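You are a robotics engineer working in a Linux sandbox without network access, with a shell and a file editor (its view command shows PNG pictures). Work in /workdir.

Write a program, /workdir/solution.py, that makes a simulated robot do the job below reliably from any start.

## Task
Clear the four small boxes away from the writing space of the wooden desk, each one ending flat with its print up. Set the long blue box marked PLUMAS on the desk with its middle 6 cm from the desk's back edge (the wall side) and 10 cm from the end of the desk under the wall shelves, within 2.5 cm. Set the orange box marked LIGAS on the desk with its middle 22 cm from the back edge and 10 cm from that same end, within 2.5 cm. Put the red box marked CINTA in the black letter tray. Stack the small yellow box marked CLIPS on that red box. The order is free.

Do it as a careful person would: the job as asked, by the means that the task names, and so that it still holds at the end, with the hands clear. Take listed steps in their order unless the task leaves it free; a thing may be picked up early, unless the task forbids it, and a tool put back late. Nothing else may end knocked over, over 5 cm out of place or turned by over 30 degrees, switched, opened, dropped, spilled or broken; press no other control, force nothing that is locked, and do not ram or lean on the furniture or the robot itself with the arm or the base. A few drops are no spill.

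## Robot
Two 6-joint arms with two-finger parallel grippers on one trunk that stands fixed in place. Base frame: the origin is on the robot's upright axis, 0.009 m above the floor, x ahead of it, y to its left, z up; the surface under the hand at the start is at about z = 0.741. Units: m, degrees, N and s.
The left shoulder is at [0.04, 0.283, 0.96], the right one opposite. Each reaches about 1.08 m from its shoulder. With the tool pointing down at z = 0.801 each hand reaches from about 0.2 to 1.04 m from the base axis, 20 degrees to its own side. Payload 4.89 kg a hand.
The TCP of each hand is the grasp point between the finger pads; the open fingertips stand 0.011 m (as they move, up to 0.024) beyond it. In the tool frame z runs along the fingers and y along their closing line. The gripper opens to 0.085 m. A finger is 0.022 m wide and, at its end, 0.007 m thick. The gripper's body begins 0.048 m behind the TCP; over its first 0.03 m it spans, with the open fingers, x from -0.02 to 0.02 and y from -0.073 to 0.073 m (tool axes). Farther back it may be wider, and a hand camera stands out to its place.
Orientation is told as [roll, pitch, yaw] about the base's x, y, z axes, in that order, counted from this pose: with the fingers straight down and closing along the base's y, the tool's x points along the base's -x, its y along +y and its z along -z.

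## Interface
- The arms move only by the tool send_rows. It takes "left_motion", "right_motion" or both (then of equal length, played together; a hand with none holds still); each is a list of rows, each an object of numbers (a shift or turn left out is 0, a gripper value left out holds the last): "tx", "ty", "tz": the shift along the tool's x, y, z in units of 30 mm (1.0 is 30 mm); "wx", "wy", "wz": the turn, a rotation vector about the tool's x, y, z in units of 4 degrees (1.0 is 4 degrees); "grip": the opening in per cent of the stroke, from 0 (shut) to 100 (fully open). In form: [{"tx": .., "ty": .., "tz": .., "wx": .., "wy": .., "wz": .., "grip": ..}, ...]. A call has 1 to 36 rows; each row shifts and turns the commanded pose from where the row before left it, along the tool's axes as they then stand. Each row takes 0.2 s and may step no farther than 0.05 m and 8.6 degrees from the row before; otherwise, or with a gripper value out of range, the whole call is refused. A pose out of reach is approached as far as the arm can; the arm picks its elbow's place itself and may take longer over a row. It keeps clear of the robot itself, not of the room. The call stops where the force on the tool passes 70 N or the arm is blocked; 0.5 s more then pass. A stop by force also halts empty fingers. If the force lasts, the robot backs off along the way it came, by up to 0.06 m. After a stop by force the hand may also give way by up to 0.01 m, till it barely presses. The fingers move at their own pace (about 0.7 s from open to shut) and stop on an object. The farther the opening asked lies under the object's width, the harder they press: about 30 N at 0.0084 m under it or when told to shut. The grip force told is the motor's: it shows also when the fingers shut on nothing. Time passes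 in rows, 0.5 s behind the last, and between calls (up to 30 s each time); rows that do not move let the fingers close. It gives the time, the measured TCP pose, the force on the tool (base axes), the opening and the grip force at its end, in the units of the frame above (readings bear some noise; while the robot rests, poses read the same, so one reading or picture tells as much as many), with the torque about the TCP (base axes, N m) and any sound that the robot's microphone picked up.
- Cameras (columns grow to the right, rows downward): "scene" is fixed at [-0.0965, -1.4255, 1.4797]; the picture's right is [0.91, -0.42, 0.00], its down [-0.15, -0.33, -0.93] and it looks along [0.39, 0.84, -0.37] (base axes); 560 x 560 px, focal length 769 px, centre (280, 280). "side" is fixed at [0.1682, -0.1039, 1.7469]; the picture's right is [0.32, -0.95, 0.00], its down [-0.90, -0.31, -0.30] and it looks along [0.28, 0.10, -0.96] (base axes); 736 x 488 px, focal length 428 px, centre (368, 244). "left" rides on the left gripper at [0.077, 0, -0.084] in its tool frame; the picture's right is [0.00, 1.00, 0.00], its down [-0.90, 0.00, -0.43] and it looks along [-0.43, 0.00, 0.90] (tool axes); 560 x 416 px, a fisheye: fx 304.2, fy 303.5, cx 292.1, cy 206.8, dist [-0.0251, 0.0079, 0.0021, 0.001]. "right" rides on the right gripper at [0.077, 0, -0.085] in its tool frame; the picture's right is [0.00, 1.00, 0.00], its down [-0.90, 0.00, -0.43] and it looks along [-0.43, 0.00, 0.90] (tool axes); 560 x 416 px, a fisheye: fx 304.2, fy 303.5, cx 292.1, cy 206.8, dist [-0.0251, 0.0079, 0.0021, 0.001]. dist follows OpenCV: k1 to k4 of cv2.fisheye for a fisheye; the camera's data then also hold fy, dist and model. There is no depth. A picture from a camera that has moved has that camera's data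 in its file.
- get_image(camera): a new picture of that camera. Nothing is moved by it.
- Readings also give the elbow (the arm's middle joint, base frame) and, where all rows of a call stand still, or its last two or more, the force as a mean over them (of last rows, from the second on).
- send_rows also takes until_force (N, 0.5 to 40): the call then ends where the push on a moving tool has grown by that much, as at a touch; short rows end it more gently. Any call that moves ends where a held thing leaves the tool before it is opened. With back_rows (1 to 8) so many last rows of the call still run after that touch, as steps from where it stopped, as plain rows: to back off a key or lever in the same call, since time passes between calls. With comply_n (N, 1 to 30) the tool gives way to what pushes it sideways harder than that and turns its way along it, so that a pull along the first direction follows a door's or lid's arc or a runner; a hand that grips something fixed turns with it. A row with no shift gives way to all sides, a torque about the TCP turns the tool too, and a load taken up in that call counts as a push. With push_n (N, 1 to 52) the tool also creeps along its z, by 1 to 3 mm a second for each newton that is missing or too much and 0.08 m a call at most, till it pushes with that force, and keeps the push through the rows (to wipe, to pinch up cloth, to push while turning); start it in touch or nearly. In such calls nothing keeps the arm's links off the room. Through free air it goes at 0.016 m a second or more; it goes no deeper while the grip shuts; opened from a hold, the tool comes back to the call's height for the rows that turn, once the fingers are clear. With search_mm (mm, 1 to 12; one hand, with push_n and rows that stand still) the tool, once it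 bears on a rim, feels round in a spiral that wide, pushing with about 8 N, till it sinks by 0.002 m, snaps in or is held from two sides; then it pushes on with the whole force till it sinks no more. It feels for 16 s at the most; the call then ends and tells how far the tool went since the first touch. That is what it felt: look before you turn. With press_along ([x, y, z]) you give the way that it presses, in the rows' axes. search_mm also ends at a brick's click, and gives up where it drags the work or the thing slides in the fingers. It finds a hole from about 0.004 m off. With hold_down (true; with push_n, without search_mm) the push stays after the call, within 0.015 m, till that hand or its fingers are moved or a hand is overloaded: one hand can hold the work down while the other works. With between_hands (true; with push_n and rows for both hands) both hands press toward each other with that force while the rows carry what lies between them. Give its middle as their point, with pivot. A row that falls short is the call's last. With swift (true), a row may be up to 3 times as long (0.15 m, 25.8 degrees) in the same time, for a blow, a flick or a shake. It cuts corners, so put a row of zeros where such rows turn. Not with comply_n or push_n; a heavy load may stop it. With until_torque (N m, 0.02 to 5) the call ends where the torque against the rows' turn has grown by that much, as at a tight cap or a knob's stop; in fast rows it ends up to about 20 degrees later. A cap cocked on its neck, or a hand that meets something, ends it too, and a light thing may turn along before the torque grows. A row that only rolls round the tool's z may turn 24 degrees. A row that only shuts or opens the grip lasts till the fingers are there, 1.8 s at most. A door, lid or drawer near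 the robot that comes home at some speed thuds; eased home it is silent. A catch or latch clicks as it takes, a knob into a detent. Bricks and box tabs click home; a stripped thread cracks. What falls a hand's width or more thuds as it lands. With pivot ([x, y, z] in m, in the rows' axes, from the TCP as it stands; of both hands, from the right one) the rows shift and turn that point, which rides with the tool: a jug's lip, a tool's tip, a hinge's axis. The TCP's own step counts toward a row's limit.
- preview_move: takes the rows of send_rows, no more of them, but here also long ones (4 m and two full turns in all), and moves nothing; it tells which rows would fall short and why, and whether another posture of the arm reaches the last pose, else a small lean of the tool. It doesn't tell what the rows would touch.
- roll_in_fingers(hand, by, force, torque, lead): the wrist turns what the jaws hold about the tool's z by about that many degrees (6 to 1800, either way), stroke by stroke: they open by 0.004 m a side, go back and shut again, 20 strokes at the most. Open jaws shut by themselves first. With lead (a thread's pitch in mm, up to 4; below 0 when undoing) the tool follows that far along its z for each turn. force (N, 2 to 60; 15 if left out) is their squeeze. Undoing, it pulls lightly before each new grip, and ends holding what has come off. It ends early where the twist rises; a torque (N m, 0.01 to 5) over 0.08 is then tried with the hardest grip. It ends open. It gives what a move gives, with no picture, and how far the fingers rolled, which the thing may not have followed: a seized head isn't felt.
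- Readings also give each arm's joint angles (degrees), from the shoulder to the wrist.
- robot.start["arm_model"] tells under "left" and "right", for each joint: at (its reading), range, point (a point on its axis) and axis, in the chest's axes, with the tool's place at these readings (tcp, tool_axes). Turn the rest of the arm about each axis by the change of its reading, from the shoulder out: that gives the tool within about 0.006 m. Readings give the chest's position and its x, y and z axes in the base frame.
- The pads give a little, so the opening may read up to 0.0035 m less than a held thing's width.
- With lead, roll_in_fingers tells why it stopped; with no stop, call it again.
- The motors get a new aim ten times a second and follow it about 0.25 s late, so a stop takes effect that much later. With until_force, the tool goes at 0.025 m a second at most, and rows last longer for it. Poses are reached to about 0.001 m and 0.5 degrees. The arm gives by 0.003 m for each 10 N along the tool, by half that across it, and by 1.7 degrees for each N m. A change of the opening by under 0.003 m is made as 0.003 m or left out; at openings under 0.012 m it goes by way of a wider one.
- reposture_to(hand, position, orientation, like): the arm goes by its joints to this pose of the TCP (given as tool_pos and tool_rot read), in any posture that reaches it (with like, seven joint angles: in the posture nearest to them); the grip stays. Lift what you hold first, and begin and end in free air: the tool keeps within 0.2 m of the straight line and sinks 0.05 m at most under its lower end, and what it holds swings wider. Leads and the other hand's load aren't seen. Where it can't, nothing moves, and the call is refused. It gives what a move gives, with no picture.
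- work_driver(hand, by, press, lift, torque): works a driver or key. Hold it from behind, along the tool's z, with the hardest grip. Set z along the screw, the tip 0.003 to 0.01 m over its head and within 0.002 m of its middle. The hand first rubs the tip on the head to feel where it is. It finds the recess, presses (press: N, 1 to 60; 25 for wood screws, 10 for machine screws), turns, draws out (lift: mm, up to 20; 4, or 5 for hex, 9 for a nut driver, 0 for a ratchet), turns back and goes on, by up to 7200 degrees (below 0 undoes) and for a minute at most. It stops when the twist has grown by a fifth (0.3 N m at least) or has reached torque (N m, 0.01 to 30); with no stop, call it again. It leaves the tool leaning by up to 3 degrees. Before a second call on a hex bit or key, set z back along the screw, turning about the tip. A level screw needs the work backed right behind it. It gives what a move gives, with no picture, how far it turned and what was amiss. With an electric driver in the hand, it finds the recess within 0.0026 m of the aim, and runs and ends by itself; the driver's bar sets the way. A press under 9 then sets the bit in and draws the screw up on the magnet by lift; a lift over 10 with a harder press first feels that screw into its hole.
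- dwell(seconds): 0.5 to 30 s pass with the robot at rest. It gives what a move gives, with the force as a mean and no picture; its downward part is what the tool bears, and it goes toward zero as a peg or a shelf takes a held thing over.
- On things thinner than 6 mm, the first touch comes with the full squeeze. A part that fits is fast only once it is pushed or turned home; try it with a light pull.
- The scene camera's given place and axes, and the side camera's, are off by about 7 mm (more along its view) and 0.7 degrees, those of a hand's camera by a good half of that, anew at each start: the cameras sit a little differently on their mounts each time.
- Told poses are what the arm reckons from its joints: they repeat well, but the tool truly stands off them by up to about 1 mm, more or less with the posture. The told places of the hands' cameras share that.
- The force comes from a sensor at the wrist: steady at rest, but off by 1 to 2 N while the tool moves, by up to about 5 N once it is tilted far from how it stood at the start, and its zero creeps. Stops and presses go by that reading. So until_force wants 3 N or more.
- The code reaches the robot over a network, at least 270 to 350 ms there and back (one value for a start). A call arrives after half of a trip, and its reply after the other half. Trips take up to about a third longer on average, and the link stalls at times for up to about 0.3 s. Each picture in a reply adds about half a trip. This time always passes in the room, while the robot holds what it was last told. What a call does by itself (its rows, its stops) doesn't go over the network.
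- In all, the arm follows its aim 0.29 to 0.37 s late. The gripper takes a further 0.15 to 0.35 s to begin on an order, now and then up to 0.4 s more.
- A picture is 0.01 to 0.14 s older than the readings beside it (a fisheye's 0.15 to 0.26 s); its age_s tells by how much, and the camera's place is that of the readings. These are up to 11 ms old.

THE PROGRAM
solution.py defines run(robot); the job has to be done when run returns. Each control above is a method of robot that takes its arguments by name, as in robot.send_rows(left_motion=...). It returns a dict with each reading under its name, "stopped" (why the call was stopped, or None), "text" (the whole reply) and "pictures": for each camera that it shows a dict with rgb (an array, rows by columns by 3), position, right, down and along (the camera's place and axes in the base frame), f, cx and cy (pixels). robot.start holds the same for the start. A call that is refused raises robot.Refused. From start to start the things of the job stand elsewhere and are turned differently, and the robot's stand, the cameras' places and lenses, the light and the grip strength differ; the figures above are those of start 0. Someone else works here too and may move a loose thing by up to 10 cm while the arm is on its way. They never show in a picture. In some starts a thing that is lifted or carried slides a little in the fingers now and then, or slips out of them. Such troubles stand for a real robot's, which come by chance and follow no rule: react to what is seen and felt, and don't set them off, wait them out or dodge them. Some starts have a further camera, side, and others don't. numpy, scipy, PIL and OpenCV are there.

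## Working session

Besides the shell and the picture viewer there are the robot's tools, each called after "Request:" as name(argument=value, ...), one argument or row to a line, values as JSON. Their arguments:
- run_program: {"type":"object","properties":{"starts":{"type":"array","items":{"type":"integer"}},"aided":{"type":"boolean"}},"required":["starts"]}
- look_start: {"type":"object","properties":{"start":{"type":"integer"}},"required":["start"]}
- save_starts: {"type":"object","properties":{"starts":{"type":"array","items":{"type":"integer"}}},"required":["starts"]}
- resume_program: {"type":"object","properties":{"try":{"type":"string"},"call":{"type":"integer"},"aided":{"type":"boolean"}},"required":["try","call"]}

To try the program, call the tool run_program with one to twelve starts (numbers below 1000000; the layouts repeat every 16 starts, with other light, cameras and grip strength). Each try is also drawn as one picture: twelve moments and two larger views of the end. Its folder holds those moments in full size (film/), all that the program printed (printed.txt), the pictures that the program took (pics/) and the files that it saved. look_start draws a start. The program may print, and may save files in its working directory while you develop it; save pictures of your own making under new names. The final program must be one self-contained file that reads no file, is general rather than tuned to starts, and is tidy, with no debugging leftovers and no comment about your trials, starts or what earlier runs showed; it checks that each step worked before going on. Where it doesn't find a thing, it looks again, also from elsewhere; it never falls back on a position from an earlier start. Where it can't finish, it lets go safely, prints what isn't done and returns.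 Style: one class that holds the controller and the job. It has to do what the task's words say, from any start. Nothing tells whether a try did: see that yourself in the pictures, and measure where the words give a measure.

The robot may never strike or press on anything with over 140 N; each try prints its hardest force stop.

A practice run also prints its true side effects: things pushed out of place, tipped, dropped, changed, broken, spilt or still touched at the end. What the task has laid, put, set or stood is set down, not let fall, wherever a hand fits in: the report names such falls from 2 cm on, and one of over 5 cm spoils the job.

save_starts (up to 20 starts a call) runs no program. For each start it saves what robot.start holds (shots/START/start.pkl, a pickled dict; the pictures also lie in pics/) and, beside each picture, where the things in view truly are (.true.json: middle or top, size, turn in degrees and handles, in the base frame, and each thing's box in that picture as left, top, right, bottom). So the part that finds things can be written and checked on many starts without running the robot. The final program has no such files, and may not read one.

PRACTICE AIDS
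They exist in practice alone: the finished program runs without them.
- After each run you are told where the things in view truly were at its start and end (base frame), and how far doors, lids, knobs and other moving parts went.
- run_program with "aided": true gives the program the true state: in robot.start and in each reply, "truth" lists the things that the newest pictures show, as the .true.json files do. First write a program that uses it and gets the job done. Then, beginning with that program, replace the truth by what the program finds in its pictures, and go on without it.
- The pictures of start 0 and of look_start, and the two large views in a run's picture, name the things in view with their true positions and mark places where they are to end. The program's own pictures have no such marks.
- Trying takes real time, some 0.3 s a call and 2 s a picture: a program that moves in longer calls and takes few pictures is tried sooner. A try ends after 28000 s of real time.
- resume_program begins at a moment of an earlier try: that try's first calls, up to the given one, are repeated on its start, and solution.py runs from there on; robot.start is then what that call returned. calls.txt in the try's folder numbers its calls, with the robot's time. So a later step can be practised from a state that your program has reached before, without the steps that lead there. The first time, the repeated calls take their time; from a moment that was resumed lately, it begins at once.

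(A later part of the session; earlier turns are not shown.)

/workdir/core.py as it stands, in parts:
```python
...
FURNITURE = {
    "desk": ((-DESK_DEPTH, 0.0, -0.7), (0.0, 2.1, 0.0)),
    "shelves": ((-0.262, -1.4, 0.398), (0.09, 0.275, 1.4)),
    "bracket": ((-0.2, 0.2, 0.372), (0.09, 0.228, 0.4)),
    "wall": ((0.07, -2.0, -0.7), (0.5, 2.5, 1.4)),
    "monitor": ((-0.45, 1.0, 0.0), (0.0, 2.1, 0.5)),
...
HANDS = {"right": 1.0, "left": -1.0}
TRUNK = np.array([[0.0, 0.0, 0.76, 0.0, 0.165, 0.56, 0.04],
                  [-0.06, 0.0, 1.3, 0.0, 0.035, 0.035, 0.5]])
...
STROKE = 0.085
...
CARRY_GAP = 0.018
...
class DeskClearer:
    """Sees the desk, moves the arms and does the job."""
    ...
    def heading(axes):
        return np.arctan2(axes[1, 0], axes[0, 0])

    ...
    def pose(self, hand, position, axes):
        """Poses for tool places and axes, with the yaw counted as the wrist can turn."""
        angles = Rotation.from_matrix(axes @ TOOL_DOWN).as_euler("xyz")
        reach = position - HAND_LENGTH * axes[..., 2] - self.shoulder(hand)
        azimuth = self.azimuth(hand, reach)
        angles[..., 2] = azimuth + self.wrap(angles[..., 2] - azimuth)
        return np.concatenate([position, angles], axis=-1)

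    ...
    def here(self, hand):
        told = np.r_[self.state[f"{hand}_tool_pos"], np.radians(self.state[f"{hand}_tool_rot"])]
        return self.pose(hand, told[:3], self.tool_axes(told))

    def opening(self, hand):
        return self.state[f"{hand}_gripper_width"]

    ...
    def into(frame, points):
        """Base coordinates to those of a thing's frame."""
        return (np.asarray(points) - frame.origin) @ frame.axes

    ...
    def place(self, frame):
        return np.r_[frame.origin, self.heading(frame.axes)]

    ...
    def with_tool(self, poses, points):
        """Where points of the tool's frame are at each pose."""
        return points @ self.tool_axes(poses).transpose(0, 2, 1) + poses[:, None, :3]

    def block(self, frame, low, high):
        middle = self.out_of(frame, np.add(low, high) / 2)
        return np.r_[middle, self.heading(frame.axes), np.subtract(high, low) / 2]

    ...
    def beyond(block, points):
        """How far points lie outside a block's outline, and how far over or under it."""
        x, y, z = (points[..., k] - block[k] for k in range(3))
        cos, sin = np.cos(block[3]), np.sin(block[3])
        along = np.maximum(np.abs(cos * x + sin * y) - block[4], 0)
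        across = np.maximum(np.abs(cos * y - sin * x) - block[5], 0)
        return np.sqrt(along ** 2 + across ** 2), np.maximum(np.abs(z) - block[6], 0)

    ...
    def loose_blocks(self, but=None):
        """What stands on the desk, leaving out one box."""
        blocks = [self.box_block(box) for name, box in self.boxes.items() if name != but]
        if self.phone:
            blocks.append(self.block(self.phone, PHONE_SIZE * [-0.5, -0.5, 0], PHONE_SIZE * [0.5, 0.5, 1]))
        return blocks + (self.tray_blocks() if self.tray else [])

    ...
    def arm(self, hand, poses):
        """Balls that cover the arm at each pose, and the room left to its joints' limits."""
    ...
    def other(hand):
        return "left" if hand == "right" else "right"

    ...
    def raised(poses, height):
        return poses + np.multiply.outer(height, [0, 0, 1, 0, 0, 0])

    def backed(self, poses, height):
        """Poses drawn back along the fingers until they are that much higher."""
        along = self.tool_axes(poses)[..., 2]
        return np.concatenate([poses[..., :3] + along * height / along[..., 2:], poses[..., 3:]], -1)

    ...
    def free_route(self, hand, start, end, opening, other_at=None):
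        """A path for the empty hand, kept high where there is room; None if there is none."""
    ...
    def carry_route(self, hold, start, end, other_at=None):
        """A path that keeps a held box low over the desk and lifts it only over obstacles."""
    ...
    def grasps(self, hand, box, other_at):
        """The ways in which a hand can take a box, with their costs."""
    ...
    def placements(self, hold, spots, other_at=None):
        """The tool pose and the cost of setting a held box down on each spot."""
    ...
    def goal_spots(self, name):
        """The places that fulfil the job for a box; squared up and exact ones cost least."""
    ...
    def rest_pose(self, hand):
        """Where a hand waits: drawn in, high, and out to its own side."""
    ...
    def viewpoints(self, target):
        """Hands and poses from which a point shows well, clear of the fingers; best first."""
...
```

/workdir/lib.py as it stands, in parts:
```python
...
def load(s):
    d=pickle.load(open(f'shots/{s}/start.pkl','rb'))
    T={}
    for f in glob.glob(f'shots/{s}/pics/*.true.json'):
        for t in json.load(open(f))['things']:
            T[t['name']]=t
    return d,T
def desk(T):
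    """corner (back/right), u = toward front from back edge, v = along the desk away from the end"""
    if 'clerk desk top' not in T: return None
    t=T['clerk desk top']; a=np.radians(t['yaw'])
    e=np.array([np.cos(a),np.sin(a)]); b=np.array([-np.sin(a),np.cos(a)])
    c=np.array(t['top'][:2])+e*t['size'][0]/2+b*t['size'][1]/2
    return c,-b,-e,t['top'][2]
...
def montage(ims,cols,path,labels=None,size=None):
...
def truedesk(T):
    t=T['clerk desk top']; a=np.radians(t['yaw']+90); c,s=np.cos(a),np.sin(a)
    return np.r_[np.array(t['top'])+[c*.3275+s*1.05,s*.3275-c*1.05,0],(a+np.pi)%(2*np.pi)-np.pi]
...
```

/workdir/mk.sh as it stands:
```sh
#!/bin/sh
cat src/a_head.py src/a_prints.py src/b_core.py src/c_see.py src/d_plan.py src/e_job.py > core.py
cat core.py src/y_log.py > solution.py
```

```bash
cd /workdir && cat src/e_job.py src/y_log.py
```

```text
    # ------------------------------------------------------------------ moving

    @staticmethod
    def require(condition, trouble):
        if not condition:
            raise RuntimeError(trouble)

    def rows(self, poses):
        axes = self.tool_axes(poses)
        shifts = np.einsum("nij,ni->nj", axes[:-1], np.diff(poses[:, :3], axis=0)) / 0.03
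        turns = Rotation.from_matrix(axes[:-1].transpose(0, 2, 1) @ axes[1:])
        return [dict(zip(("tx", "ty", "tz", "wx", "wy", "wz"), row))
                for row in np.c_[shifts, np.degrees(turns.as_rotvec()) / 4].tolist()]

    def send(self, hand, rows, **options):
        """Plays rows, unless a long run of them is out of reach; tells whether all were played."""
        motion = {f"{hand}_motion": rows}
        if len(rows) > 10 and "fall short" in self.robot.preview_move(**motion)["text"]:
            return False
        self.state = self.robot.send_rows(**motion, **options)
        return not self.state["stopped"]

    def follow(self, hand, path, speed, **options):
        """Moves along a path, easing in and out; tells whether the hand got to its end."""
        path = np.r_[self.here(hand)[None], path]
        steps = np.diff(path, axis=0)
        clock = np.r_[0, np.cumsum(np.maximum(np.linalg.norm(steps[:, :3] * [1, 1, 2], axis=1) / speed,
                                              np.linalg.norm(steps[:, 3:], axis=1) / 0.6))]
        beats = np.arange(int(clock[-1] / 0.2) + 3)
        pace = np.r_[0, np.cumsum(np.minimum(np.minimum(beats, beats[::-1]) + 0.7, 2))]
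        rows = self.rows(np.stack([np.interp(pace / pace[-1] * clock[-1], clock, column)
                                   for column in path.T], axis=1))
        return (all(self.send(hand, rows[k:k + 36], **options) for k in range(0, len(rows), 36))
                and self.length(self.here(hand), path[-1]) < 0.008)

    def set_opening(self, hand, opening):
        self.send(hand, [{"grip": float(np.clip(100 * opening / STROKE, 0, 100))}, {"tx": 0.0}])

    def travel(self, hand, pose):
        """Brings the empty hand to a pose."""
        if self.length(self.here(hand), pose) > 0.003:
            route = self.free_route(hand, self.here(hand), pose, self.opening(hand))
            self.require(route, f"the {hand} hand has no free way")
            self.require(self.follow(hand, route.path, 0.2), f"the {hand} hand was held up")

    def rest(self, hand):
        self.travel(hand, self.rest_pose(hand))

    def holding(self):
        hold = self.hold
        return bool(hold and self.state[f"{hold.hand}_grasp_force"] > 4
                    and abs(self.opening(hold.hand) - hold.width) < 0.0045)

    # ----------------------------------------------------------------- looking

    def take_view(self, camera):
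        return self.view(camera, self.robot.get_image(camera=camera)["pictures"][camera])

    def look(self, camera):
        """Updates the tray and the boxes from a new picture; returns the boxes seen in it."""
        view = self.take_view(camera)
        if camera in HANDS:
            self.see_tray(view)
        return self.see_boxes(view)

    def face(self, target):
        """Points a hand's camera at a point from above, and returns that hand."""
        for hand, pose in self.viewpoints(target)[:6]:
            self.rest(self.other(hand))
            if self.free_route(hand, self.here(hand), pose, self.opening(hand)):
                self.travel(hand, pose)
                return hand
        raise RuntimeError("no hand can get a look at the desk")

    def survey(self):
        """Finds the desk, the tray, the phone and the boxes."""
        views = [self.view(camera, shot) for camera, shot in self.robot.start["pictures"].items()]
        for _ in range(2):
            self.desk = self.desk or self.find_desk(views)
            if not self.desk:
                for hand in HANDS:
                    self.follow(hand, [self.here(hand) - [0.08, 0, 0, 0, 0, 0]], 0.1)
                views += [self.take_view(camera) for camera in self.mounts]
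        self.desk = self.desk or self.find_desk(views)
        self.require(self.desk, "the desk was not found")

        views = [view for view in views if view.camera in HANDS]
        feet = []
        for count, spot in enumerate(SURVEY + SEARCH, 1):
            views.append(self.take_view(self.face(self.out_of(self.desk, [*spot, 0]))))
            feet += [box.origin[2] - SIZES[name][2] / 2
                     for name, box in self.see_boxes(views[-1]).items()]
            place = self.place(self.desk)
            place[2] = np.median(feet or place[2])
            self.desk = self.fit_outline(views, DESK_OUTLINE, place)
            if count >= len(SURVEY):
                self.tray = self.find_on_desk(views, TRAY_OUTLINE, self.desk_grid(0.035))
                if self.tray and self.desk.scores[1:].min() > 0.4:
                    break
        self.require(self.desk.scores[1:].min() > 0.4, "the desk's corner could not be measured")
        spots = self.desk_grid(0.035, 1.0)
        if self.tray:
            spots = spots[np.linalg.norm(spots - self.tray.origin, axis=1) > 0.23]
        self.phone = self.find_on_desk(views, PHONE_OUTLINE, spots)

    def search(self):
        """Looks for what is missing, first where the fixed cameras show it or it last was."""
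        views = [self.take_view(camera) for camera in self.mounts if camera not in HANDS]
        hints = [(name, self.find_box(view, name)) for view in views for name in self.lost]
        for name, box in hints + list(self.boxes.items()):
            if box and name in self.lost:
                self.look(self.face(box.origin))
        for spot in SEARCH + SURVEY:
            if self.lost or not self.tray:
                self.look(self.face(self.out_of(self.desk, [*spot, 0])))

    def inspect(self):
        """Looks at all boxes afresh, from above."""
        unseen = set(SIZES) - self.lost
        for name in SIZES:
            if name in unseen:
                unseen -= {name, *self.look(self.face(self.boxes[name].origin))}

    # ----------------------------------------------------------------- the job

    def is_done(self, name):
        """Whether a box was set down and is known to lie flat in its place, print up."""
        frame, foot = self.support(name)
        if name in self.lost or name not in self.set_down or not frame:
            return False
        box = self.boxes[name]
        x, y, z = np.abs(self.into(frame, box.origin) - foot - UP * SIZES[name][2] / 2)
        if z > 0.01 or box.axes[2, 2] < np.cos(np.radians(8)):
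            return False
        if name == "CINTA":
            return x < TRAY_SIZE[0] / 2 - 0.04 and y < TRAY_SIZE[1] / 2 - 0.05
        if name == "CLIPS":
            return self.is_done("CINTA") and np.hypot(x, y) < GOAL_TOLERANCE
        return np.hypot(x, y) < GOAL_TOLERANCE

    def to_do(self):
        return [name for name in SIZES if not self.is_done(name)]

    def is_free(self, name):
        """Whether a box is known to be where it was seen, with no other box on top."""
        if name in self.lost:
            return False
        block = self.box_block(self.boxes[name])
        return not any(self.beyond(block, box.origin)[0] < 0.005 and box.origin[2] > block[2] + block[6]
                       for other, box in self.boxes.items() if other not in self.lost)

    def next_transfer(self):
        """The best transfer to a goal or, failing that, to a spare spot; None if there is none."""
        to_do = self.to_do()
        free = [name for name in to_do if self.is_free(name)]
        ready = [name for name in free
                 if self.support(name)[0] and not (name == "CLIPS" and "CINTA" in to_do)]
        for names, spots in ((ready, self.goal_spots),
                             ([name for name in free if ready and self.parked.count(name) < 2],
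                              self.spare_spots)):
            plans = list(filter(None, (self.plan(name, spots(name)) for name in names)))
            for plan in plans:
                name, plan.spots = plan.grasp.name, spots
                plan.cost += 6 * (name == "LIGAS" and "PLUMAS" in to_do) + 20 * self.parked.count(name)
            if plans:
                return min(plans, key=lambda plan: plan.cost)
        return None

    def aim(self, grasp, expected, slack):
        """The pose for a grasp after a new look, if the box is still about where it was."""
        self.require(grasp.name in self.look(grasp.hand), f"{grasp.name} is no longer there")
        box = self.boxes[grasp.name]
        pose = self.placing(grasp, box.origin, box.axes)
        self.require(self.length(pose, expected) < slack, f"{grasp.name} has moved")
        return pose

    def pick_up(self, grasp):
        """Takes hold of a box, looking at it again on the way down."""
        hand, name = grasp.hand, grasp.name
        self.rest(self.other(hand))
        self.travel(hand, grasp.hover)
        pose = self.aim(grasp, grasp.pose, 0.02)
        self.hold = grasp
        self.set_opening(hand, grasp.opening)
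        self.require(self.follow(hand, [self.backed(pose, grasp.height + 0.008)], 0.1),
                     f"the hand was held up over {name}")
        pose = self.aim(grasp, pose, 0.01)
        way_in = self.line(self.backed(pose, grasp.height + 0.006), pose)
        self.failed_poses.append(pose)
        self.require(np.isfinite(self.risk(hand, way_in, grasp.opening, name)).all(),
                     f"there is no room for the fingers at {name}")
        self.require(self.follow(hand, way_in, 0.05, until_force=6),
                     f"the fingers touched something at {name}")
        self.aim(grasp, pose, 0.008)
        self.set_down.discard(name)
        self.set_opening(hand, grasp.width - SQUEEZE)
        self.require(self.holding(), f"the fingers missed {name}")
        self.failed_poses.pop()

    def look_at_load(self):
        """Looks with the loaded hand and notes how the box now sits in its fingers."""
        hold, tool = self.hold, self.tool(self.hold.hand)
        self.boxes[hold.name] = Record(name=hold.name, origin=self.out_of(tool, hold.origin),
                                       axes=tool.axes @ hold.axes)
        self.lost.discard(hold.name)
        box = self.look(hold.hand).get(hold.name)
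        if box and self.holding():
            hold.origin, hold.axes = self.into(tool, box.origin), tool.axes.T @ box.axes

    def carry(self, spots, pose):
        """Brings the held box over the spot nearest a tool pose; returns the pose that lands it."""
        hold, hand = self.hold, self.hold.hand
        for _ in range(4):
            poses, costs = self.placements(hold, spots(hold.name))
            self.require(np.isfinite(costs).any(), f"there is no room to set {hold.name} down")
            pose = poses[np.argmin(costs + [30 * self.length(pose, other) for other in poses])]
            over = self.raised(pose, CARRY_GAP)
            if self.length(self.here(hand), over) < 0.006:
                return pose
            route = self.carry_route(hold, self.here(hand), over)
            self.require(route, f"there is no free way for {hold.name}")
            arrived = self.follow(hand, route.path, 0.14)
            self.look_at_load()
            self.require(self.holding(), f"{hold.name} slipped out of the fingers")
            self.require(arrived, f"the hand was held up with {hold.name}")
        raise RuntimeError(f"{hold.name} keeps shifting in the fingers")

    def put_down(self, spots, pose):
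        """Carries the held box to a spot, lowers it until it touches, and opens the fingers."""
        hand, name = self.hold.hand, self.hold.name
        pose = self.carry(spots, pose)
        self.follow(hand, [self.raised(pose, 0.01), self.raised(pose, -0.008)], 0.03, until_force=4)
        self.require(self.holding(), f"{name} slipped out of the fingers")
        self.require(self.state["stopped"], f"nothing bears {name} where it should stand")
        self.set_down.add(name)
        self.release()

    def release(self):
        """Opens the fingers, draws them clear of the box and looks at it."""
        hold, tool = self.hold, self.tool(self.hold.hand)
        if self.holding():
            self.boxes[hold.name] = Record(name=hold.name, origin=self.out_of(tool, hold.origin),
                                           axes=tool.axes @ hold.axes)
        self.hold = None
        self.set_opening(hold.hand, hold.opening)
        way_out = self.line(self.here(hold.hand), self.backed(self.here(hold.hand), hold.height + 0.03))
        free = np.isfinite(self.risk(hold.hand, way_out, hold.opening, hold.name))
        if free.any():
            self.follow(hold.hand, way_out[free], 0.1)
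        self.look(hold.hand)

    def let_go(self):
        """Frees the hand after a trouble; a box that it holds is set down nearby first."""
        if self.holding():
            hand = self.hold.hand
            try:
                self.put_down(self.spare_spots, self.here(hand))
            except RuntimeError:
                if self.holding():
                    self.follow(hand, [self.raised(self.here(hand), -0.15)], 0.05, until_force=4)
        if self.hold:
            self.release()

    def work_a_round(self):
        """Makes one transfer; tells whether there may be more to do."""
        if not self.to_do():
            self.inspect()
        plan = self.next_transfer() if not self.lost else None
        if not plan and (self.lost or not self.tray):
            self.search()
            plan = self.next_transfer()
        if plan:
            self.pick_up(plan.grasp)
            if plan.spots == self.spare_spots:
                self.parked.append(plan.grasp.name)
            self.put_down(plan.spots, plan.pose)
        return bool(plan)

    def attempt(self, step, *arguments):
        """Runs a step and returns its result; after a trouble, tells of it and returns None."""
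        try:
            return step(*arguments)
        except (RuntimeError, self.robot.Refused) as trouble:
            print(f"Trouble: {trouble}.")
            return None

    def run(self):
        self.attempt(self.survey)
        if self.desk:
            for _ in range(MAX_ROUNDS):
                if self.attempt(self.work_a_round) is False:
                    break
                self.attempt(self.let_go)
            for hand in HANDS:
                self.attempt(self.rest, hand)
        to_do = self.to_do()
        print(f"Not done: {', '.join(to_do)}." if to_do else "All four boxes are in their places.")


def run(robot):
    DeskClearer(robot).run()


class _Logged:
    def __init__(self, robot):
        self._robot=robot; self.start=dict(robot.start); self.Refused=robot.Refused
        if NO_SIDE: self.start['pictures']={k:v for k,v in robot.start['pictures'].items() if k!='side'}
        self.log=[('start',{},robot.start,None)]; self.job=None
    def __getattr__(self, name):
        import copy
        f=getattr(self._robot,name)
        def call(**kw):
            b=copy.deepcopy({k:v for k,v in vars(self.job).items() if k not in('robot','state')})
            r=f(**kw); self.log.append((name,kw,r,b)); return r
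        return call
def run(robot):
    import pickle, time, builtins
    robot=_Logged(robot); job=robot.job=DeskClearer(robot); t=time.process_time()
    globals()['print']=lambda *a: builtins.print(len(robot.log)-1,*a)
    try: job.run()
    finally:
        robot.log.append(('end',{},{},{k:v for k,v in vars(job).items() if k not in('robot','state')}))
        pickle.dump(robot.log,open('log.pkl','wb'))
        print('cpu',round(time.process_time()-t))
NO_SIDE=True
```

```bash
cd /workdir && cat fake.py ed.py lib.py ev.py sc.py; ls runs; cat src/a_prints.py | head -30
```

```text
"""Kinematic stand-in for the robot, for offline tests of the logic."""
import os; os.environ['OMP_NUM_THREADS']=os.environ['OPENBLAS_NUM_THREADS']='1'
from lib import *
import core,sys,time,io,contextlib,traceback
from core import Record,SIZES,UP,HANDS
from scipy.spatial.transform import Rotation as Ro
cv2.setNumThreads(1)
LID=pickle.load(open('lids_mean.pkl','rb')); AFF=pickle.load(open('lids_aff.pkl','rb'))
for n,G in LID.items():
    a=AFF[n]; M=a[:4].reshape(2,2); c=(np.array(G.shape[1::-1])-1)/2
    LID[n]=cv2.GaussianBlur(cv2.warpAffine(G,np.c_[M,c+a[4:]-M@c],G.shape[1::-1],borderMode=cv2.BORDER_REPLICATE),(0,0),1)
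class Fake:
    class Refused(Exception): pass
    def __init__(s,start,seed,move=.35,slip=.2,slide=.25,traymove=0.,late=0.):
        d,T=load(start); s.rng=np.random.default_rng(seed); W=s.W=core.DeskClearer(Record(start=d)); s.ev=[]
        W.desk=W.frame(truedesk(T)); z=W.desk.origin[2]; fr=lambda t:W.frame(np.r_[t['centre'][:2],z,np.radians(t['yaw'])])
        W.tray=fr(T['letter tray']); W.phone=fr(T['desk phone']) if 'desk phone' in T else None
        for n in SIZES: t=T[NAMES[n]]; W.boxes[n]=Record(name=n,origin=np.r_[t['centre'][:2],z+SIZES[n][2]/2],axes=W.turn(np.radians(t['yaw'])))
        s.tool={h:W.tool(h) for h in HANDS}; s.w={h:.0851 for h in HANDS}; s.ask=dict(s.w); s.held=None; s.cams=d['pictures']; s.rays={}; s.calls=0; s.clock=0
        s.mount={h:((s.cams[h]['position']-s.tool[h].origin)@s.tool[h].axes,s.tool[h].axes.T@np.c_[s.cams[h]['right'],s.cams[h]['down'],s.cams[h]['along']]) for h in HANDS}
        s.pending={n:s.rng.uniform(.04,.12) for n in SIZES if s.rng.random()<move}; s.slip,s.slide=slip,slide
        s.traymove=s.rng.uniform(30,130) if s.rng.random()<traymove else 1e9; s.late=s.rng.uniform(60,130) if s.rng.random()<late else 1e9
        s.start=dict(d,pictures={c:s.render(c) for c in s.cams if c!='side' or seed%2})
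    def render(s,c):
        p=dict(s.cams[c]); W=s.W; h,w=p['rgb'].shape[:2]
        if c in HANDS:
            t=s.tool[c]; p['position']=t.origin+t.axes@s.mount[c][0]; p['right'],p['down'],p['along']=(t.axes@s.mount[c][1]).T
        if c not in s.rays:
            u,v=np.meshgrid(np.arange(w)+.5,np.arange(h)+.5); x=(u-p['cx'])/p['f']; y=(v-p['cy'])/p.get('fy',p['f'])
            if c in HANDS:
                td=np.hypot(x,y); th=td.copy()
                for _ in range(8): th=td/np.polyval([*p['dist'][::-1],1],th**2)
                x,y=x/td*np.tan(th),y/td*np.tan(th)
            s.rays[c]=np.float32([x.ravel(),y.ravel(),0*x.ravel()+1])
        A=np.c_[p['right'],p['down'],p['along']]; im=np.full((h*w,3),200,np.float32); Z=np.full(h*w,9.,np.float32)
        B=[(W.block(W.desk,(-.655,0,-.028),(0,2.1,0)),(200,160,110))]+[(b,(70,70,72)) for b in W.tray_blocks()]
        if W.phone: B.append((W.block(W.phone,(-.095,-.1,0),(.095,.1,.05)),(65,65,65)))
        B=[(b[:3],W.turn(b[3]),b[4:],col) for b,col in B]+[(b.origin,b.axes,SIZES[n]/2,n) for n,b in W.boxes.items()]
        for o,R,half,col in B:
            O=np.float32((p['position']-o)@R)[:,None]; D=np.float32(R.T@A)@s.rays[c]; inv=1/(D+1e-9); m=-O*inv; k=np.abs(inv)*np.float32(half)[:,None]
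            t0=(m-k).max(0); hit=(t0<(m+k).min(0))&(t0>0)&(t0<Z); Z[hit]=t0[hit]
            if isinstance(col,str):
                P=(O+D[:,hit]*t0[hit]).T/half; L=LID[col]
                col=np.where(P[:,2:]>.999,L[((1-P[:,1])/2*L.shape[0]).astype(int).clip(0,L.shape[0]-1),((1+P[:,0])/2*L.shape[1]).astype(int).clip(0,L.shape[1]-1)],.8*L[8,-12])
            im[hit]=col
        im=cv2.GaussianBlur(im.reshape(h,w,3),(0,0),.7)+s.rng.integers(-2,3,(h,w,1))
        p['rgb']=im.clip(0,255).astype(np.uint8); return p
    def get_image(s,camera): s.calls+=1; s.clock+=1; return dict(pictures={camera:s.render(camera)})
    def preview_move(s,**k): return dict(text='every row is in reach')
    def pts(s,b): return s.W.out_of(b,np.array(list(core.product(np.linspace(-.5,.5,15),np.linspace(-.5,.5,9),[-.5])))*SIZES[b.name])
    def floor(s,b):
        P=s.pts(b); return max([s.W.desk.origin[2]]+[k[2]+k[6] for k in s.W.loose_blocks(b.name) if (s.W.beyond(k,P)[0]==0).any() and k[2]-k[6]<b.origin[2]])
    def drop(s,b,why):
        W=s.W; b.axes=W.turn(W.heading(b.axes)); o=b.origin.copy()
        for r in np.arange(0,.12,.001):
            a=s.rng.uniform(0,7); b.origin=o+r*np.array([np.cos(a),np.sin(a),0]); f=s.floor(b)
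            if abs(f-max([W.desk.origin[2]]+[k[2]+k[6] for k in W.loose_blocks(b.name) if W.beyond(k,b.origin)[0]==0 and min(k[4:6])>.02]))<1e-4: break
        fall=b.origin[2]-SIZES[b.name][2]/2-f; b.origin[2]-=fall
        if fall>.004 or r>0: s.ev.append(f'{why} {b.name} {fall*1000:.0f}')
    def shove(s,n):
        W=s.W; b=W.boxes[n]; o=b.origin.copy()
        for _ in range(50):
            a=s.rng.uniform(0,7); b.origin=o+s.rng.uniform(.04,.1)*np.array([np.cos(a),np.sin(a),0]); P=s.pts(b)+.006*UP
            if W.edge_room(b.origin)>.03 and all(np.where(W.beyond(k,P)[1]>0,1,W.beyond(k,P)[0]).min()>.012 for k in W.loose_blocks(n)) and abs(s.floor(b)-o[2]+SIZES[n][2]/2)<.001: s.ev.append('moved '+n); return
        b.origin=o
    def contact(s,h):
        W=s.W; t=s.tool[h]; F=W.out_of(t,W.fingers(s.w[h]).reshape(-1,3)); n=s.held.name if s.held and s.held.hand==h else None
        if F[:,2].min()<W.desk.origin[2]: return 'finger-desk'
        for i,k in enumerate(W.loose_blocks(n)):
            if (np.hypot(*W.beyond(k-[0,0,0,0,.0012,.0012,0],F))==0).any(): return f'finger-{i}'
        if n:
            b=W.boxes[n]; P=s.pts(b)
            if P[:,2].min()<W.desk.origin[2]-.0005 or any((np.hypot(*W.beyond(k,P+.0005*UP))==0).any() for k in W.loose_blocks(n)): return 'box '+n
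    def send_rows(s,until_force=None,**k):
        (key,rows),=k.items(); h=key[:-7]; t=s.tool[h]; W=s.W; stopped=None; s.calls+=1; s.clock+=1; hits=set()
        if not 1<=len(rows)<=36: raise s.Refused('rows')
        get=lambda r,ks:np.array([r.get(x,0) for x in ks.split()])
        for r in rows:
            if np.linalg.norm(get(r,'tx ty tz'))*.03>.05 or np.linalg.norm(get(r,'wx wy wz'))*4>8.6: s.ev.append('REFUSED'); raise s.Refused('step')
        for r in rows:
            s.clock+=.2
            if 'grip' in r:
                s.ask[h]=w=r['grip']*.00085
                if s.held and s.held.hand==h and w>s.held.width: n=s.held.name; s.held=None; s.drop(W.boxes[n],'LETFALL')
                for n,b in W.boxes.items():
                    o=W.into(t,b.origin); R=t.axes.T@b.axes; wd=np.abs(R[1])@SIZES[n]; q=np.abs(W.into(b,t.origin+t.axes[:,2]*(W.fingertip(wd)-.005)))
                    if not s.held and (q<SIZES[n]/2).all() and w<wd<s.w[h]+.002:
                        o[1]=0; s.held=Record(name=n,hand=h,origin=o,axes=R,width=SIZES[n][np.argmax(np.abs(R[1]))],slip=s.clock+s.rng.uniform(1.5,6) if s.rng.random()<s.slip else 1e9,slide=s.clock+s.rng.uniform(1.5,6) if s.rng.random()<s.slide else 1e9)
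                s.w[h]=s.held.width-.001 if s.held and s.held.hand==h else w
            dp=t.axes@get(r,'tx ty tz')*.03; m=int(np.linalg.norm(dp)/(.001 if until_force else .006))+1; dR=Ro.from_rotvec(np.radians(4*get(r,'wx wy wz'))/m).as_matrix()
            for _ in range(m):
                t.origin=t.origin+dp/m; t.axes=t.axes@dR
                for n in list(s.pending):
                    if np.linalg.norm(t.origin-W.boxes[n].origin-UP*SIZES[n][2]/2)<s.pending[n]: del s.pending[n]; s.shove(n)
                if s.clock>s.late:
                    n=s.rng.choice(list(SIZES))
                    if all(np.linalg.norm(x.origin-W.boxes[n].origin)>.13 for x in s.tool.values()) and (n!='CINTA' or np.linalg.norm(W.boxes['CLIPS'].origin-W.boxes[n].origin)>.06): s.late=1e9; s.ev.append('late'); s.shove(n)
                if s.clock>s.traymove and all(W.beyond(W.tray_blocks()[0],x.origin)[0]>.16 for x in s.tool.values()):
                    s.traymove=1e9; o=W.tray.origin.copy(); inside=[b for b in W.boxes.values() if W.beyond(W.tray_blocks()[0],b.origin)[0]==0]
                    for _ in range(60):
                        a=s.rng.uniform(0,7); W.tray.origin=o+s.rng.uniform(.03,.1)*np.array([np.cos(a),np.sin(a),0]); k=W.tray_blocks()[0]; C=W.out_of(W.tray,core.TRAY_SIZE*np.array(list(core.product(*[np.linspace(-.5,.5,9)]*2,[0]))))
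                        if not inside and all(W.beyond(k,s.pts(b))[0].min()>.015 for b in W.boxes.values()) and W.into(W.desk,C)[:,1].min()>.19 and W.edge_room(C).min()>-.03 and not(W.phone and np.linalg.norm(C-W.phone.origin,axis=1).min()<.13): s.ev.append('moved tray'); break
                    else: W.tray.origin=o
                H=s.held
                if H and H.hand==h:
                    b=W.boxes[H.name]; b.origin=W.out_of(t,H.origin); b.axes=t.axes@H.axes; gap=s.pts(b)[:,2].min()-s.floor(b)
                    if s.clock>H.slide and gap>.01: H.slide=1e9; d=min(gap,s.rng.uniform(.004,.012)); H.origin=H.origin-d*UP@t.axes; s.ev.append(f'slide {H.name}')
                    if s.clock>H.slip and gap>.01 and not until_force and np.hypot(*dp[:2])>.02:
                        s.held=None; b.origin=b.origin-dp/np.linalg.norm(dp)*[.06,.06,0]; s.drop(b,'slip'); s.w[h]=s.ask[h]; stopped='the held thing left the tool'; s.grace=s.calls+3; break
                c=s.contact(h)
                if c and until_force and dp[2]<0: stopped='the force on the tool changed'; t.origin=t.origin-dp/m; break
                if c and s.calls>getattr(s,'grace',0): hits.add(c)
            if stopped: break
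        if hits: s.ev.append(f'HIT{s.calls}{hits}')
        out=dict(stopped=stopped,text='')
        for h,t in s.tool.items(): out.update({h+'_tool_pos':t.origin.round(4).tolist(),h+'_tool_rot':Ro.from_matrix(t.axes@core.TOOL_DOWN).as_euler('xyz',degrees=True).round(1).tolist(),h+'_gripper_width':s.w[h],h+'_grasp_force':18. if s.held and s.held.hand==h else 0.})
        return out
def trial(start,seed,**k):
    R=Fake(start,seed,**k); J=core.DeskClearer(R); J.mount=lambda v:Record(error=np.zeros(3),quality=.6); f=io.StringIO(); t=time.time()
    with contextlib.redirect_stdout(f):
        try: J.run()
        except Exception: print('CRASH',traceback.format_exc()[-600:])
    R.W.lost=set(); R.W.set_down=set(SIZES); left=R.W.to_do()
    pickle.dump({k:v for k,v in vars(J).items() if k not in('robot','mount')},open(f'/tmp/fake_{seed}.pkl','wb'))
    print(start,seed,'FAILED '+str(left) if left else 'ok',R.calls,f'{time.time()-t:.0f}s',', '.join(R.ev),'|',f.getvalue().replace('Trouble: ','').replace('All four boxes are in their places.','').replace('\n',' ')[:900],flush=True)
    return R,J
def start_of(seed): return 76 if seed%16==12 else seed%16
if __name__=='__main__':
    for seed in eval(sys.argv[1]): trial(start_of(seed),seed,**eval('dict(%s)'%''.join(sys.argv[2:])))
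def sub(f,old,new):
    s=open('src/'+f).read(); assert s.count(old)==1,(s.count(old),old); open('src/'+f,'w').write(s.replace(old,new))
def between(f,a,b,new):
    s=open('src/'+f).read(); i=s.index(a); j=s.index(b,i+1) if b else len(s); open('src/'+f,'w').write(s[:i]+new+s[j:])
import pickle, json, glob, numpy as np
def load(s):
    d=pickle.load(open(f'shots/{s}/start.pkl','rb'))
    T={}
    for f in glob.glob(f'shots/{s}/pics/*.true.json'):
        for t in json.load(open(f))['things']:
            T[t['name']]=t
    return d,T
def desk(T):
    """corner (back/right), u = toward front from back edge, v = along the desk away from the end"""
    if 'clerk desk top' not in T: return None
    t=T['clerk desk top']; a=np.radians(t['yaw'])
    e=np.array([np.cos(a),np.sin(a)]); b=np.array([-np.sin(a),np.cos(a)])
    c=np.array(t['top'][:2])+e*t['size'][0]/2+b*t['size'][1]/2
    return c,-b,-e,t['top'][2]
def deskframe(T):
    c,u,v,z=desk(T); c=c-0.02*u-0.02*v
    R=np.eye(3); R[:2,0]=u; R[:2,1]=v
    return np.r_[c,z],R
def proj(p,X):
    X=np.asarray(X,float)-p['position']
    x,y,z=X@p['right'],X@p['down'],X@p['along']
    if p.get('model')=='fisheye':
        r=np.hypot(x,y); th=np.arctan2(r,z); k=p['dist']
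        td=th*(1+k[0]*th**2+k[1]*th**4+k[2]*th**6+k[3]*th**8)
        return np.stack([p['f']*td*x/r+p['cx'],p['fy']*td*y/r+p['cy']],-1)
    return np.stack([p['f']*x/z+p['cx'],p['f']*y/z+p['cy']],-1)
def ray(p,uv):
    d=p['along']+p['right']*(uv[0]-p['cx'])/p['f']+p['down']*(uv[1]-p['cy'])/p['f']
    return d/np.linalg.norm(d)
import cv2
def montage(ims,cols,path,labels=None,size=None):
    out=[]
    size=size or ims[0].shape[1::-1]
    for i,im in enumerate(ims):
        im=cv2.resize(np.ascontiguousarray(im),size,interpolation=cv2.INTER_AREA).copy()
        if im.ndim==2: im=np.dstack([im]*3)
        if labels: cv2.putText(im,str(labels[i]),(5,18),0,0.55,(255,0,255),2)
        out.append(im)
    while len(out)%cols: out.append(out[0]*0)
    M=np.vstack([np.hstack(out[i:i+cols]) for i in range(0,len(out),cols)])
    cv2.imwrite(path,M[...,::-1])
def drawbox(im,p,o,R,lo,hi,col=(0,255,0),k=1):
    import itertools
    B=np.array([lo,hi],float)
    for ax in range(3):
        for a,b in itertools.product((0,1),repeat=2):
            P=np.zeros((60,3)); P[:,ax]=np.linspace(lo[ax],hi[ax],60); P[:,(ax+1)%3]=B[a,(ax+1)%3]; P[:,(ax+2)%3]=B[b,(ax+2)%3]
            W=o+P@R.T; ok=(W-p['position'])@p['along']>0.03
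            if ok.sum()<2: continue
            uv=(proj(p,W[ok])+0.0)*k-0.5
            cv2.polylines(im,[(uv*16).clip(-1e6,1e6).astype(np.int32)],False,col,1,cv2.LINE_AA,4)
def ray(p,uv):
    x=(uv[0]-p['cx'])/p['f']; y=(uv[1]-p['cy'])/p.get('fy',p['f'])
    if p.get('model')=='fisheye':
        td=np.hypot(x,y); th=td; k=p['dist']
        for _ in range(10): th=td/(1+k[0]*th**2+k[1]*th**4+k[2]*th**6+k[3]*th**8)
        x,y=x/td*np.tan(th),y/td*np.tan(th)
    d=p['along']+p['right']*x+p['down']*y
    return d/np.linalg.norm(d)
NAMES={'PLUMAS':'pen box','LIGAS':'rubber band box','CINTA':'ink ribbon box','CLIPS':'paper clip box','tray':'letter tray'}
def rect(p,t,margin=0.015,res=0.001):
    a=np.radians(t['yaw']); L,W,H=t['size']
    xs=np.arange(-L/2-margin,L/2+margin,res)+res/2; ys=-(np.arange(-W/2-margin,W/2+margin,res)+res/2)
    X,Y=np.meshgrid(xs,ys)
    P=np.stack([t['centre'][0]+X*np.cos(a)-Y*np.sin(a),t['centre'][1]+X*np.sin(a)+Y*np.cos(a),0*X+t['centre'][2]+H/2],-1)
    uv=proj(p,P).astype(np.float32)
    h,w=p['rgb'].shape[:2]
    ok=(uv[...,0]>0)&(uv[...,0]<w)&(uv[...,1]>0)&(uv[...,1]<h)
    return cv2.remap(p['rgb'],uv[...,0],uv[...,1],cv2.INTER_LINEAR),ok.mean()
def truedesk(T):
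    t=T['clerk desk top']; a=np.radians(t['yaw']+90); c,s=np.cos(a),np.sin(a)
    return np.r_[np.array(t['top'])+[c*.3275+s*1.05,s*.3275-c*1.05,0],(a+np.pi)%(2*np.pi)-np.pi]
def perr(a,b):
    e=a-b; return np.r_[e[:3]*1000,(np.degrees(e[3])+180)%360-180]
import sys,pickle,numpy as np
from lib import *
np.set_printoptions(precision=3,suppress=True,linewidth=220)
def pl(f): return np.r_[f.origin,np.arctan2(f.axes[1,0],f.axes[0,0])]
def getlog(run): return pickle.load(open(f'runs/{run}/log.pkl','rb'))
def errs(b,T):
    s=''
    if b['desk'] and 'clerk desk top' in T: s+=f" desk{perr(pl(b['desk']),truedesk(T)).round(1)}"
    if b['tray'] and 'letter tray' in T: t=T['letter tray']; s+=f" tray{perr(pl(b['tray']),np.r_[t['centre'],np.radians(t['yaw'])])[[0,1,3]].round(0)}"
    if 'desk phone' in T: t=T['desk phone']; s+=f" phone{perr(pl(b['phone']),np.r_[t['centre'],np.radians(t['yaw'])])[[0,1,3]].round(0) if b['phone'] else None}"
    for n,x in b['boxes'].items():
        t=T.get(NAMES[n])
        if t: s+=f" {n[:3]}{perr(pl(x),np.r_[t['centre'],np.radians(t['yaw'])]).round(0)}t{np.degrees(np.arccos(min(1,x.axes[2,2]))):.0f}"+('LOST' if n in b['lost'] else '')
    return ' '.join(s.replace('.]',']').replace('. ',' ').replace('-0 ','0 ').split())
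def job(log,i):
    """the job as it was after call i"""
    import core,copy
    J=core.DeskClearer(core.Record(start=log[0][2])); vars(J).update(copy.deepcopy(log[i+1][3]))
    J.state=[r for n,kw,r,b in log[:i+1] if n in('start','send_rows')][-1]; return J
def show(run,lo=0,hi=999,full=False):
    log=getlog(run); last={}; T={}
    for i,(n,kw,r,b) in enumerate(log[:-1]):
        T.update({t['name']:t for t in r.get('truth',[])}); ch=''
        for k,v in {**NAMES,'pad':'notepad'}.items():
            if v in T:
                cur=np.r_[T[v]['centre'],T[v]['yaw'],T[v]['tilt']]
                if k in last and np.abs((cur-last[k])*[1,1,1,.001,.001]).max()>0.0025: ch+=f' {k}:'+' '.join(map(str,cur.round(3)))
                last[k]=cur
        if not lo<=i<=hi: continue
        if n=='send_rows':
            h='left' if 'left_motion' in kw else 'right'
            if full or ch or r['stopped']: print(i,h[0],len(kw[h+'_motion']),np.array(r[h+'_tool_pos']),np.round(r[h+'_tool_rot']).astype(int),'w',r[h+'_gripper_width'],r[h+'_grasp_force'],'F',r[h+'_wrist_force'],(r['stopped'] or '')[7:50],ch,[l for l in r['text'].split('\n') if 'sound' in l or 'heard' in l] or '')
        elif n=='get_image' and (ch or full): print(i,kw['camera'],ch,errs(log[i+1][3],T) if full>1 else '')
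        elif n=='preview_move' and 'short' in r['text']: print(i,r['text'][:300])
if __name__=='__main__':
    show(sys.argv[1],*map(int,sys.argv[2:]))
# scores aided runs from their logs
from ev import *
import re
def score(run):
    log=getlog(run); T={}; T0={}
    for n,kw,r,b in log:
        for t in r.get('truth',[]): T[t['name']]=t; T0.setdefault(t['name'],t)
    b=log[-1][3]; s=run+':'
    if 'clerk desk top' in T:
        D=truedesk(T); c,sn=np.cos(D[3]),np.sin(D[3]); R=np.array([[c,-sn],[sn,c]])
        for n,g in (('PLUMAS',(-.06,.1)),('LIGAS',(-.22,.1))):
            t=T[NAMES[n]]; s+=f" {n[:3]}{(1000*((t['centre'][:2]-D[:2])@R-g)).round().astype(int)}a{(t['yaw']-np.degrees(D[3])+270)%360-180:.0f}"
    s+=f" stack{(1000*np.subtract(T[NAMES['CLIPS']]['centre'],T[NAMES['CINTA']]['centre'])).round().astype(int)}"
    for n in ('letter tray','notepad','desk phone'):
        if n in T and np.linalg.norm(np.subtract(T[n]['centre'],T0[n]['centre']))>0.0015: s+=f" MOVED {n} {np.subtract(T[n]['centre'],T0[n]['centre'])}"
    print(' '.join(s.split()),errs(dict(b,boxes={}),T))
for r in sorted(glob.glob(f'runs/{sys.argv[1]}_*'),key=lambda r:int(re.findall(r'\d+',r)[-1])): score(r[5:])
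005_start12
006_start0
007_start0
007_start1
007_start2
007_start3
007_start4
007_start5
008_start1
008_start4
009_start12
009_start4
009_start6
009_start7
009_start8
009_start9

# The lids as patterns of ink, with the shades from lightest to darkest.
SHADES = " .:-=+*#%@"
PRINTS = {
    "PLUMAS": (
        "@@@@@%#@%#%#@@@@@@@@@@@%#@@@%*@@@@@@@@@@@@@@@@@@@@@@@@@@@@@@@@@@@@@@@@@@@@@@@@",
        "@@@@@+.+-:*=*+**+**++#*=-**++-**+@@@@@@@@@@@@@@@@@@@@@@@@@@@@@@@@@@@@@@@@@@@@@",
        "@@@@%++===+-=+#-=+-*-=--+-+-=+-+=@@@@@@@@@@@@@@@@@@@@@@@@@@@@@@@@@@@@@@@@@@@@@",
        "@@@@@@@@@@@@@@@@@@@@@%%%%@@%%@@%%%@%%%%%%@%%%@@%%%%@@%#%@@@@@@@@@@@@@@@@@@@@@@",
        "@@@@@@@@@@@@@@@@@@@@@:   :* .%@= -+ -:  -#   **   -%. . =@@@@@@@@@@@@@@@@@@@@@",
        "@@@@@@@@@@@@@@@@@@@@@: +: = .%@= -+ -:  .+   *+ . :#  -+*@@@@@@@@@@@@@@@@@@@@@",
        "@@@@@@@@@@@@@@@@@@@@@:   :* .%@= -= -: : . : *- - .%#: .*@@@@@@@@@@@@@@@@@@@@@",
        "@@@@@@@@@@@@@@@@@@@@@: +%@# .%@= -= -: =  :: *: :  =.:= :@@@@@@@@@@@@@@@@@@@@@",
        "@@@@@@@@@@@@@@@@@@@@@: +@@#  :-+.   *: *. =- +. +: =. . =@@@@@@@@@@@@@@@@@@@@@",
        "@@@@@@@@@@@@@@@@@@@@@%%%@@@%%#%@%##%@##%%#%%#%##%%#%%##%@@@@@@@@@@@@@@@@@@@@@@",
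        ".....::.::......... .     .....                                ...     .      ",
        "     :- :=. --=:-=+:-=.=+:==                              -%+-+%*#@*==##-     ",
        "     :-:-:  =-:..::.-::--::-                              :*-:+#*#%*=-**-     ",
        "            .                                                                 ",
    ),
    "LIGAS": (
        "                                                  ",
        "   .-    :.        .-  -                          ",
        "   :*:==:#=.+.:-=-=-===+                          ",
        "   =--:=:+=.=-+.=--=:+=:                          ",
        "                                                  ",
        "        .**-   **= .+##*:  :****:  =*#*=          ",
        "        :@@=   @@*.@@%*@@: +@@@@= +@@*@@*         ",
        "        :@@=   @@*:@@= *#- #@##@* *@@=--:         ",
        "        -@@=   @@*:@@=+##- %@+*@%  +@@%=          ",
```

View /workdir/start0/pics/000_side.png

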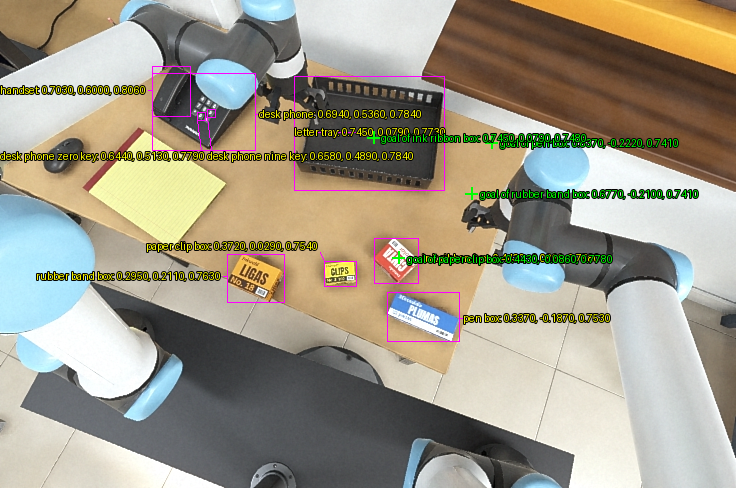

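```bash
cd /workdir && ./mk.sh && (python fake.py "[4,12]" > o1.txt 2>&1 &  python fake.py "[9,0]" > o2.txt 2>&1; wait); cat o1.txt o2.txt
```

```text
4 4 FAILED ['LIGAS', 'CLIPS'] 39 68s slide CINTA | the right hand has no free way. the right hand has no free way. the right hand has no free way. the right hand has no free way. the right hand has no free way. the right hand has no free way. the right hand has no free way. the right hand has no free way. the right hand has no free way. the right hand has no free way. the right hand has no free way. the right hand has no free way. the right hand has no free way. the right hand has no free way. the right hand has no free way. the right hand has no free way. the right hand has no free way. the right hand has no free way. the right hand has no free way. the right hand has no free way. the right hand has no free way. the right hand has no free way. the right hand has no free way. Not done: LIGAS, CLIPS. 
76 12 FAILED ['CINTA', 'CLIPS'] 84 34s moved LIGAS, moved PLUMAS, slide PLUMAS, slide CLIPS | LIGAS has moved. PLUMAS is no longer there. Not done: CINTA, CLIPS. 
9 9 ok 87 33s moved LIGAS, slip LIGAS 17 | LIGAS is no longer there. LIGAS slipped out of the fingers. no hand can get a look at the desk. no hand can get a look at the desk. no hand can get a look at the desk. no hand can get a look at the desk. no hand can get a look at the desk. no hand can get a look at the desk. no hand can get a look at the desk. no hand can get a look at the desk. no hand can get a look at the desk. no hand can get a look at the desk. no hand can get a look at the desk. no hand can get a look at the desk. no hand can get a look at the desk. no hand can get a look at the desk. no hand can get a look at the desk. no hand can get a look at the desk.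 no hand can get a look at the desk. no hand can get a look at the desk.  
0 0 ok 96 36s moved CINTA, moved LIGAS, slide LIGAS | CINTA is no longer there. LIGAS has moved. LIGAS is no longer there.  
```

```bash
cd /workdir && cat > dbg.py <<'E'
import os; os.environ['OMP_NUM_THREADS']=os.environ['OPENBLAS_NUM_THREADS']='1'
from lib import *
import core
from core import *
np.set_printoptions(precision=3,suppress=True,linewidth=200)
def fakejob(seed):
    d,T=load(76 if seed%16==12 else seed%16); J=DeskClearer(Record(start=d)); vars(J).update(pickle.load(open(f'/tmp/fake_{seed}.pkl','rb'))); return J
def why(self,hand,pose,opening=STROKE,but=None,other_at=None,lim=1):
    poses=pose[None]; arm=self.arm(hand,poses); out={'room':arm.room[0]/.008}
    fingers=self.with_tool(poses,self.fingers(opening).reshape(-1,3))
    names=[*FURNITURE,'trunk0','trunk1']+[n for n in self.boxes if n!=but]+['phone']*bool(self.phone)+['tray%d'%i for i in range(7)]
    for n,b in zip(names,[self.block(self.desk,*c) for c in FURNITURE.values()]+list(TRUNK)+self.loose_blocks(but)):
        g=(np.hypot(*self.beyond(b,arm.balls))-arm.radii)[0]; out[f'{n}-ball{g.argmin()}']=g.min()/.012
        out[n+'-finger']=np.hypot(*self.beyond(b,fingers)).min()/.002
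    oh=self.other(hand); other=self.arm(oh,(self.here(oh) if other_at is None else other_at)[None]); balls=arm.balls
    for n,mine,c,r in (('self',arm.hand,balls[:,arm.upper],arm.radii[arm.upper]+.025),('other',slice(None,None,2),other.balls,other.radii+.03)):
        out[n]=(np.linalg.norm(balls[:,mine,None]-c[:,None],axis=3)-arm.radii[mine,None]-r).min()/.012
    return {k:round(float(v),1) for k,v in out.items() if v<lim}
def deg(p): return np.r_[p[:3],np.degrees(p[3:]).round()]
E
python - <<'E'
from dbg import *
for s in (4,9,12):
    J=fakejob(s); print('---',s,J.place(J.desk),'tray',J.into(J.desk,J.tray.origin),np.degrees(J.heading(J.tray.axes)-J.heading(J.desk.axes)))
    for h in HANDS: print(h,deg(J.here(h)),J.into(J.desk,J.here(h)[:3]),J.opening(h),why(J,h,J.here(h),J.opening(h),lim=2),deg(J.rest_pose(h)),why(J,h,J.rest_pose(h),lim=2), bool(J.free_route(h,J.here(h),J.rest_pose(h),J.opening(h))))
    for n,b in J.boxes.items(): print(n,J.into(J.desk,b.origin),b.origin,len(J.viewpoints(b.origin)))
E
```

```text
--- 4 [ 0.958 -0.313  0.758 -0.015] tray [-0.35  0.43  0.  ] 92.93656227101725
right [ 0.9   -0.212  0.826  0.    -0.    89.   ] [-0.06   0.1    0.068] 0.06499999999999999 {'shelves-ball19': 1.1} [ 0.42 -0.54  1.04  0.    0.    0.  ] {} False
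left [ 0.42  0.54  1.04  0.    0.   -0.  ] [-0.55   0.845  0.282] 0.07999999999999999 {} [0.42 0.54 1.04 0.   0.   0.  ] {} True
CLIPS [-0.53   0.235  0.012] [ 0.431 -0.071  0.77 ] 128
CINTA [-0.35   0.43   0.021] [0.615 0.122 0.779] 128
LIGAS [-0.581  0.341  0.022] [0.382 0.037 0.779] 125
PLUMAS [-0.06   0.1    0.012] [ 0.899 -0.212  0.77 ] 1
--- 9 [ 1.054 -0.266  0.741  0.02 ] tray [-0.163  0.502  0.   ] 155.77081688194767
right [ 0.42 -0.54  1.04  0.    0.   -0.  ] [-0.639 -0.262  0.299] 0.08499999999999998 {} [ 0.42 -0.54  1.04  0.    0.    0.  ] {} True
left [ 0.42  0.54  1.04  0.    0.   -0.  ] [-0.617  0.819  0.299] 0.057999999999999996 {} [0.42 0.54 1.04 0.   0.   0.  ] {} True
CLIPS [-0.155  0.505  0.051] [0.889 0.236 0.792] 60
CINTA [-0.163  0.502  0.021] [0.881 0.233 0.762] 68
LIGAS [-0.22   0.1    0.022] [ 0.832 -0.171  0.763] 44
PLUMAS [-0.06   0.1    0.012] [ 0.992 -0.167  0.753] 0
--- 12 [ 0.735 -0.458  0.75  -0.698] tray [-0.209  0.405  0.   ] -119.06185839595915
right [ 0.3  -0.42  1.04  0.    0.   -0.  ] [-0.358 -0.251  0.29 ] 0.0851 {} [ 0.3  -0.42  1.04  0.    0.    0.  ] {} True
left [ 0.42  0.54  1.04  0.    0.   -0.  ] [-0.883  0.562  0.29 ] 0.057999999999999996 {} [0.42 0.54 1.04 0.   0.   0.  ] {} True
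CLIPS [-0.53   0.45   0.013] [0.618 0.227 0.763] 113
CINTA [-0.446  0.083  0.017] [ 0.447 -0.108  0.767] 124
PLUMAS [-0.067  0.1    0.012] [ 0.748 -0.338  0.762] 0
LIGAS [-0.22   0.1    0.022] [ 0.631 -0.24   0.773] 38
```

```bash
cd /workdir && python - <<'E'
from dbg import *
J=fakejob(12)
name='CINTA'
print(np.degrees(J.heading(J.boxes[name].axes)))
spots=J.goal_spots(name); print(len(spots.costs))
for hand in HANDS:
    rest=J.rest_pose(J.other(hand))
    gs=J.grasps(hand,J.boxes[name],rest); print(hand,len(gs))
    for g in sorted(gs,key=lambda g:g.cost):
        if abs(g.origin[0])>0.012 : continue
        poses,costs=J.placements(g,spots,rest); k=np.argmin(costs); s=''
        if np.isfinite(costs[k]):
            s=[bool(J.carry_route(g,g.pose,J.raised(poses[k],CARRY_GAP),rest)),bool(J.free_route(hand,J.here(hand),g.hover,STROKE,rest)),bool(J.free_route(hand,J.backed(poses[k],g.height+.004),J.rest_pose(hand),STROKE,rest))]
        print(deg(g.pose),round(g.cost,1),np.isfinite(costs).sum(),deg(poses[k]),costs[k].round(1),s)
E
```

```text
15.239142261228215
108
right 0
left 0
```

```bash
cd /workdir && python - <<'E'
from lib import *
ims=[];labs=[]
for s in (12,28,44,60,76):
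    d,T=load(s); print(s,list(d['pictures']),truedesk(T).round(3) if 'clerk desk top' in T else None)
d,T=load(76); montage([p['rgb'] for p in d['pictures'].values()],2,'pics/m.png',size=(640,520))
E
```

```text
12 ['scene', 'right', 'left', 'side'] None
28 ['scene', 'right', 'left', 'side'] [ 0.975 -0.144  0.744  0.087]
44 ['scene', 'right', 'left', 'side'] [ 0.98  -0.194  0.753  0.087]
60 ['scene', 'right', 'left', 'side'] [ 0.975 -0.144  0.743  0.087]
76 ['scene', 'right', 'left', 'side'] [ 0.735 -0.459  0.751 -0.698]
```

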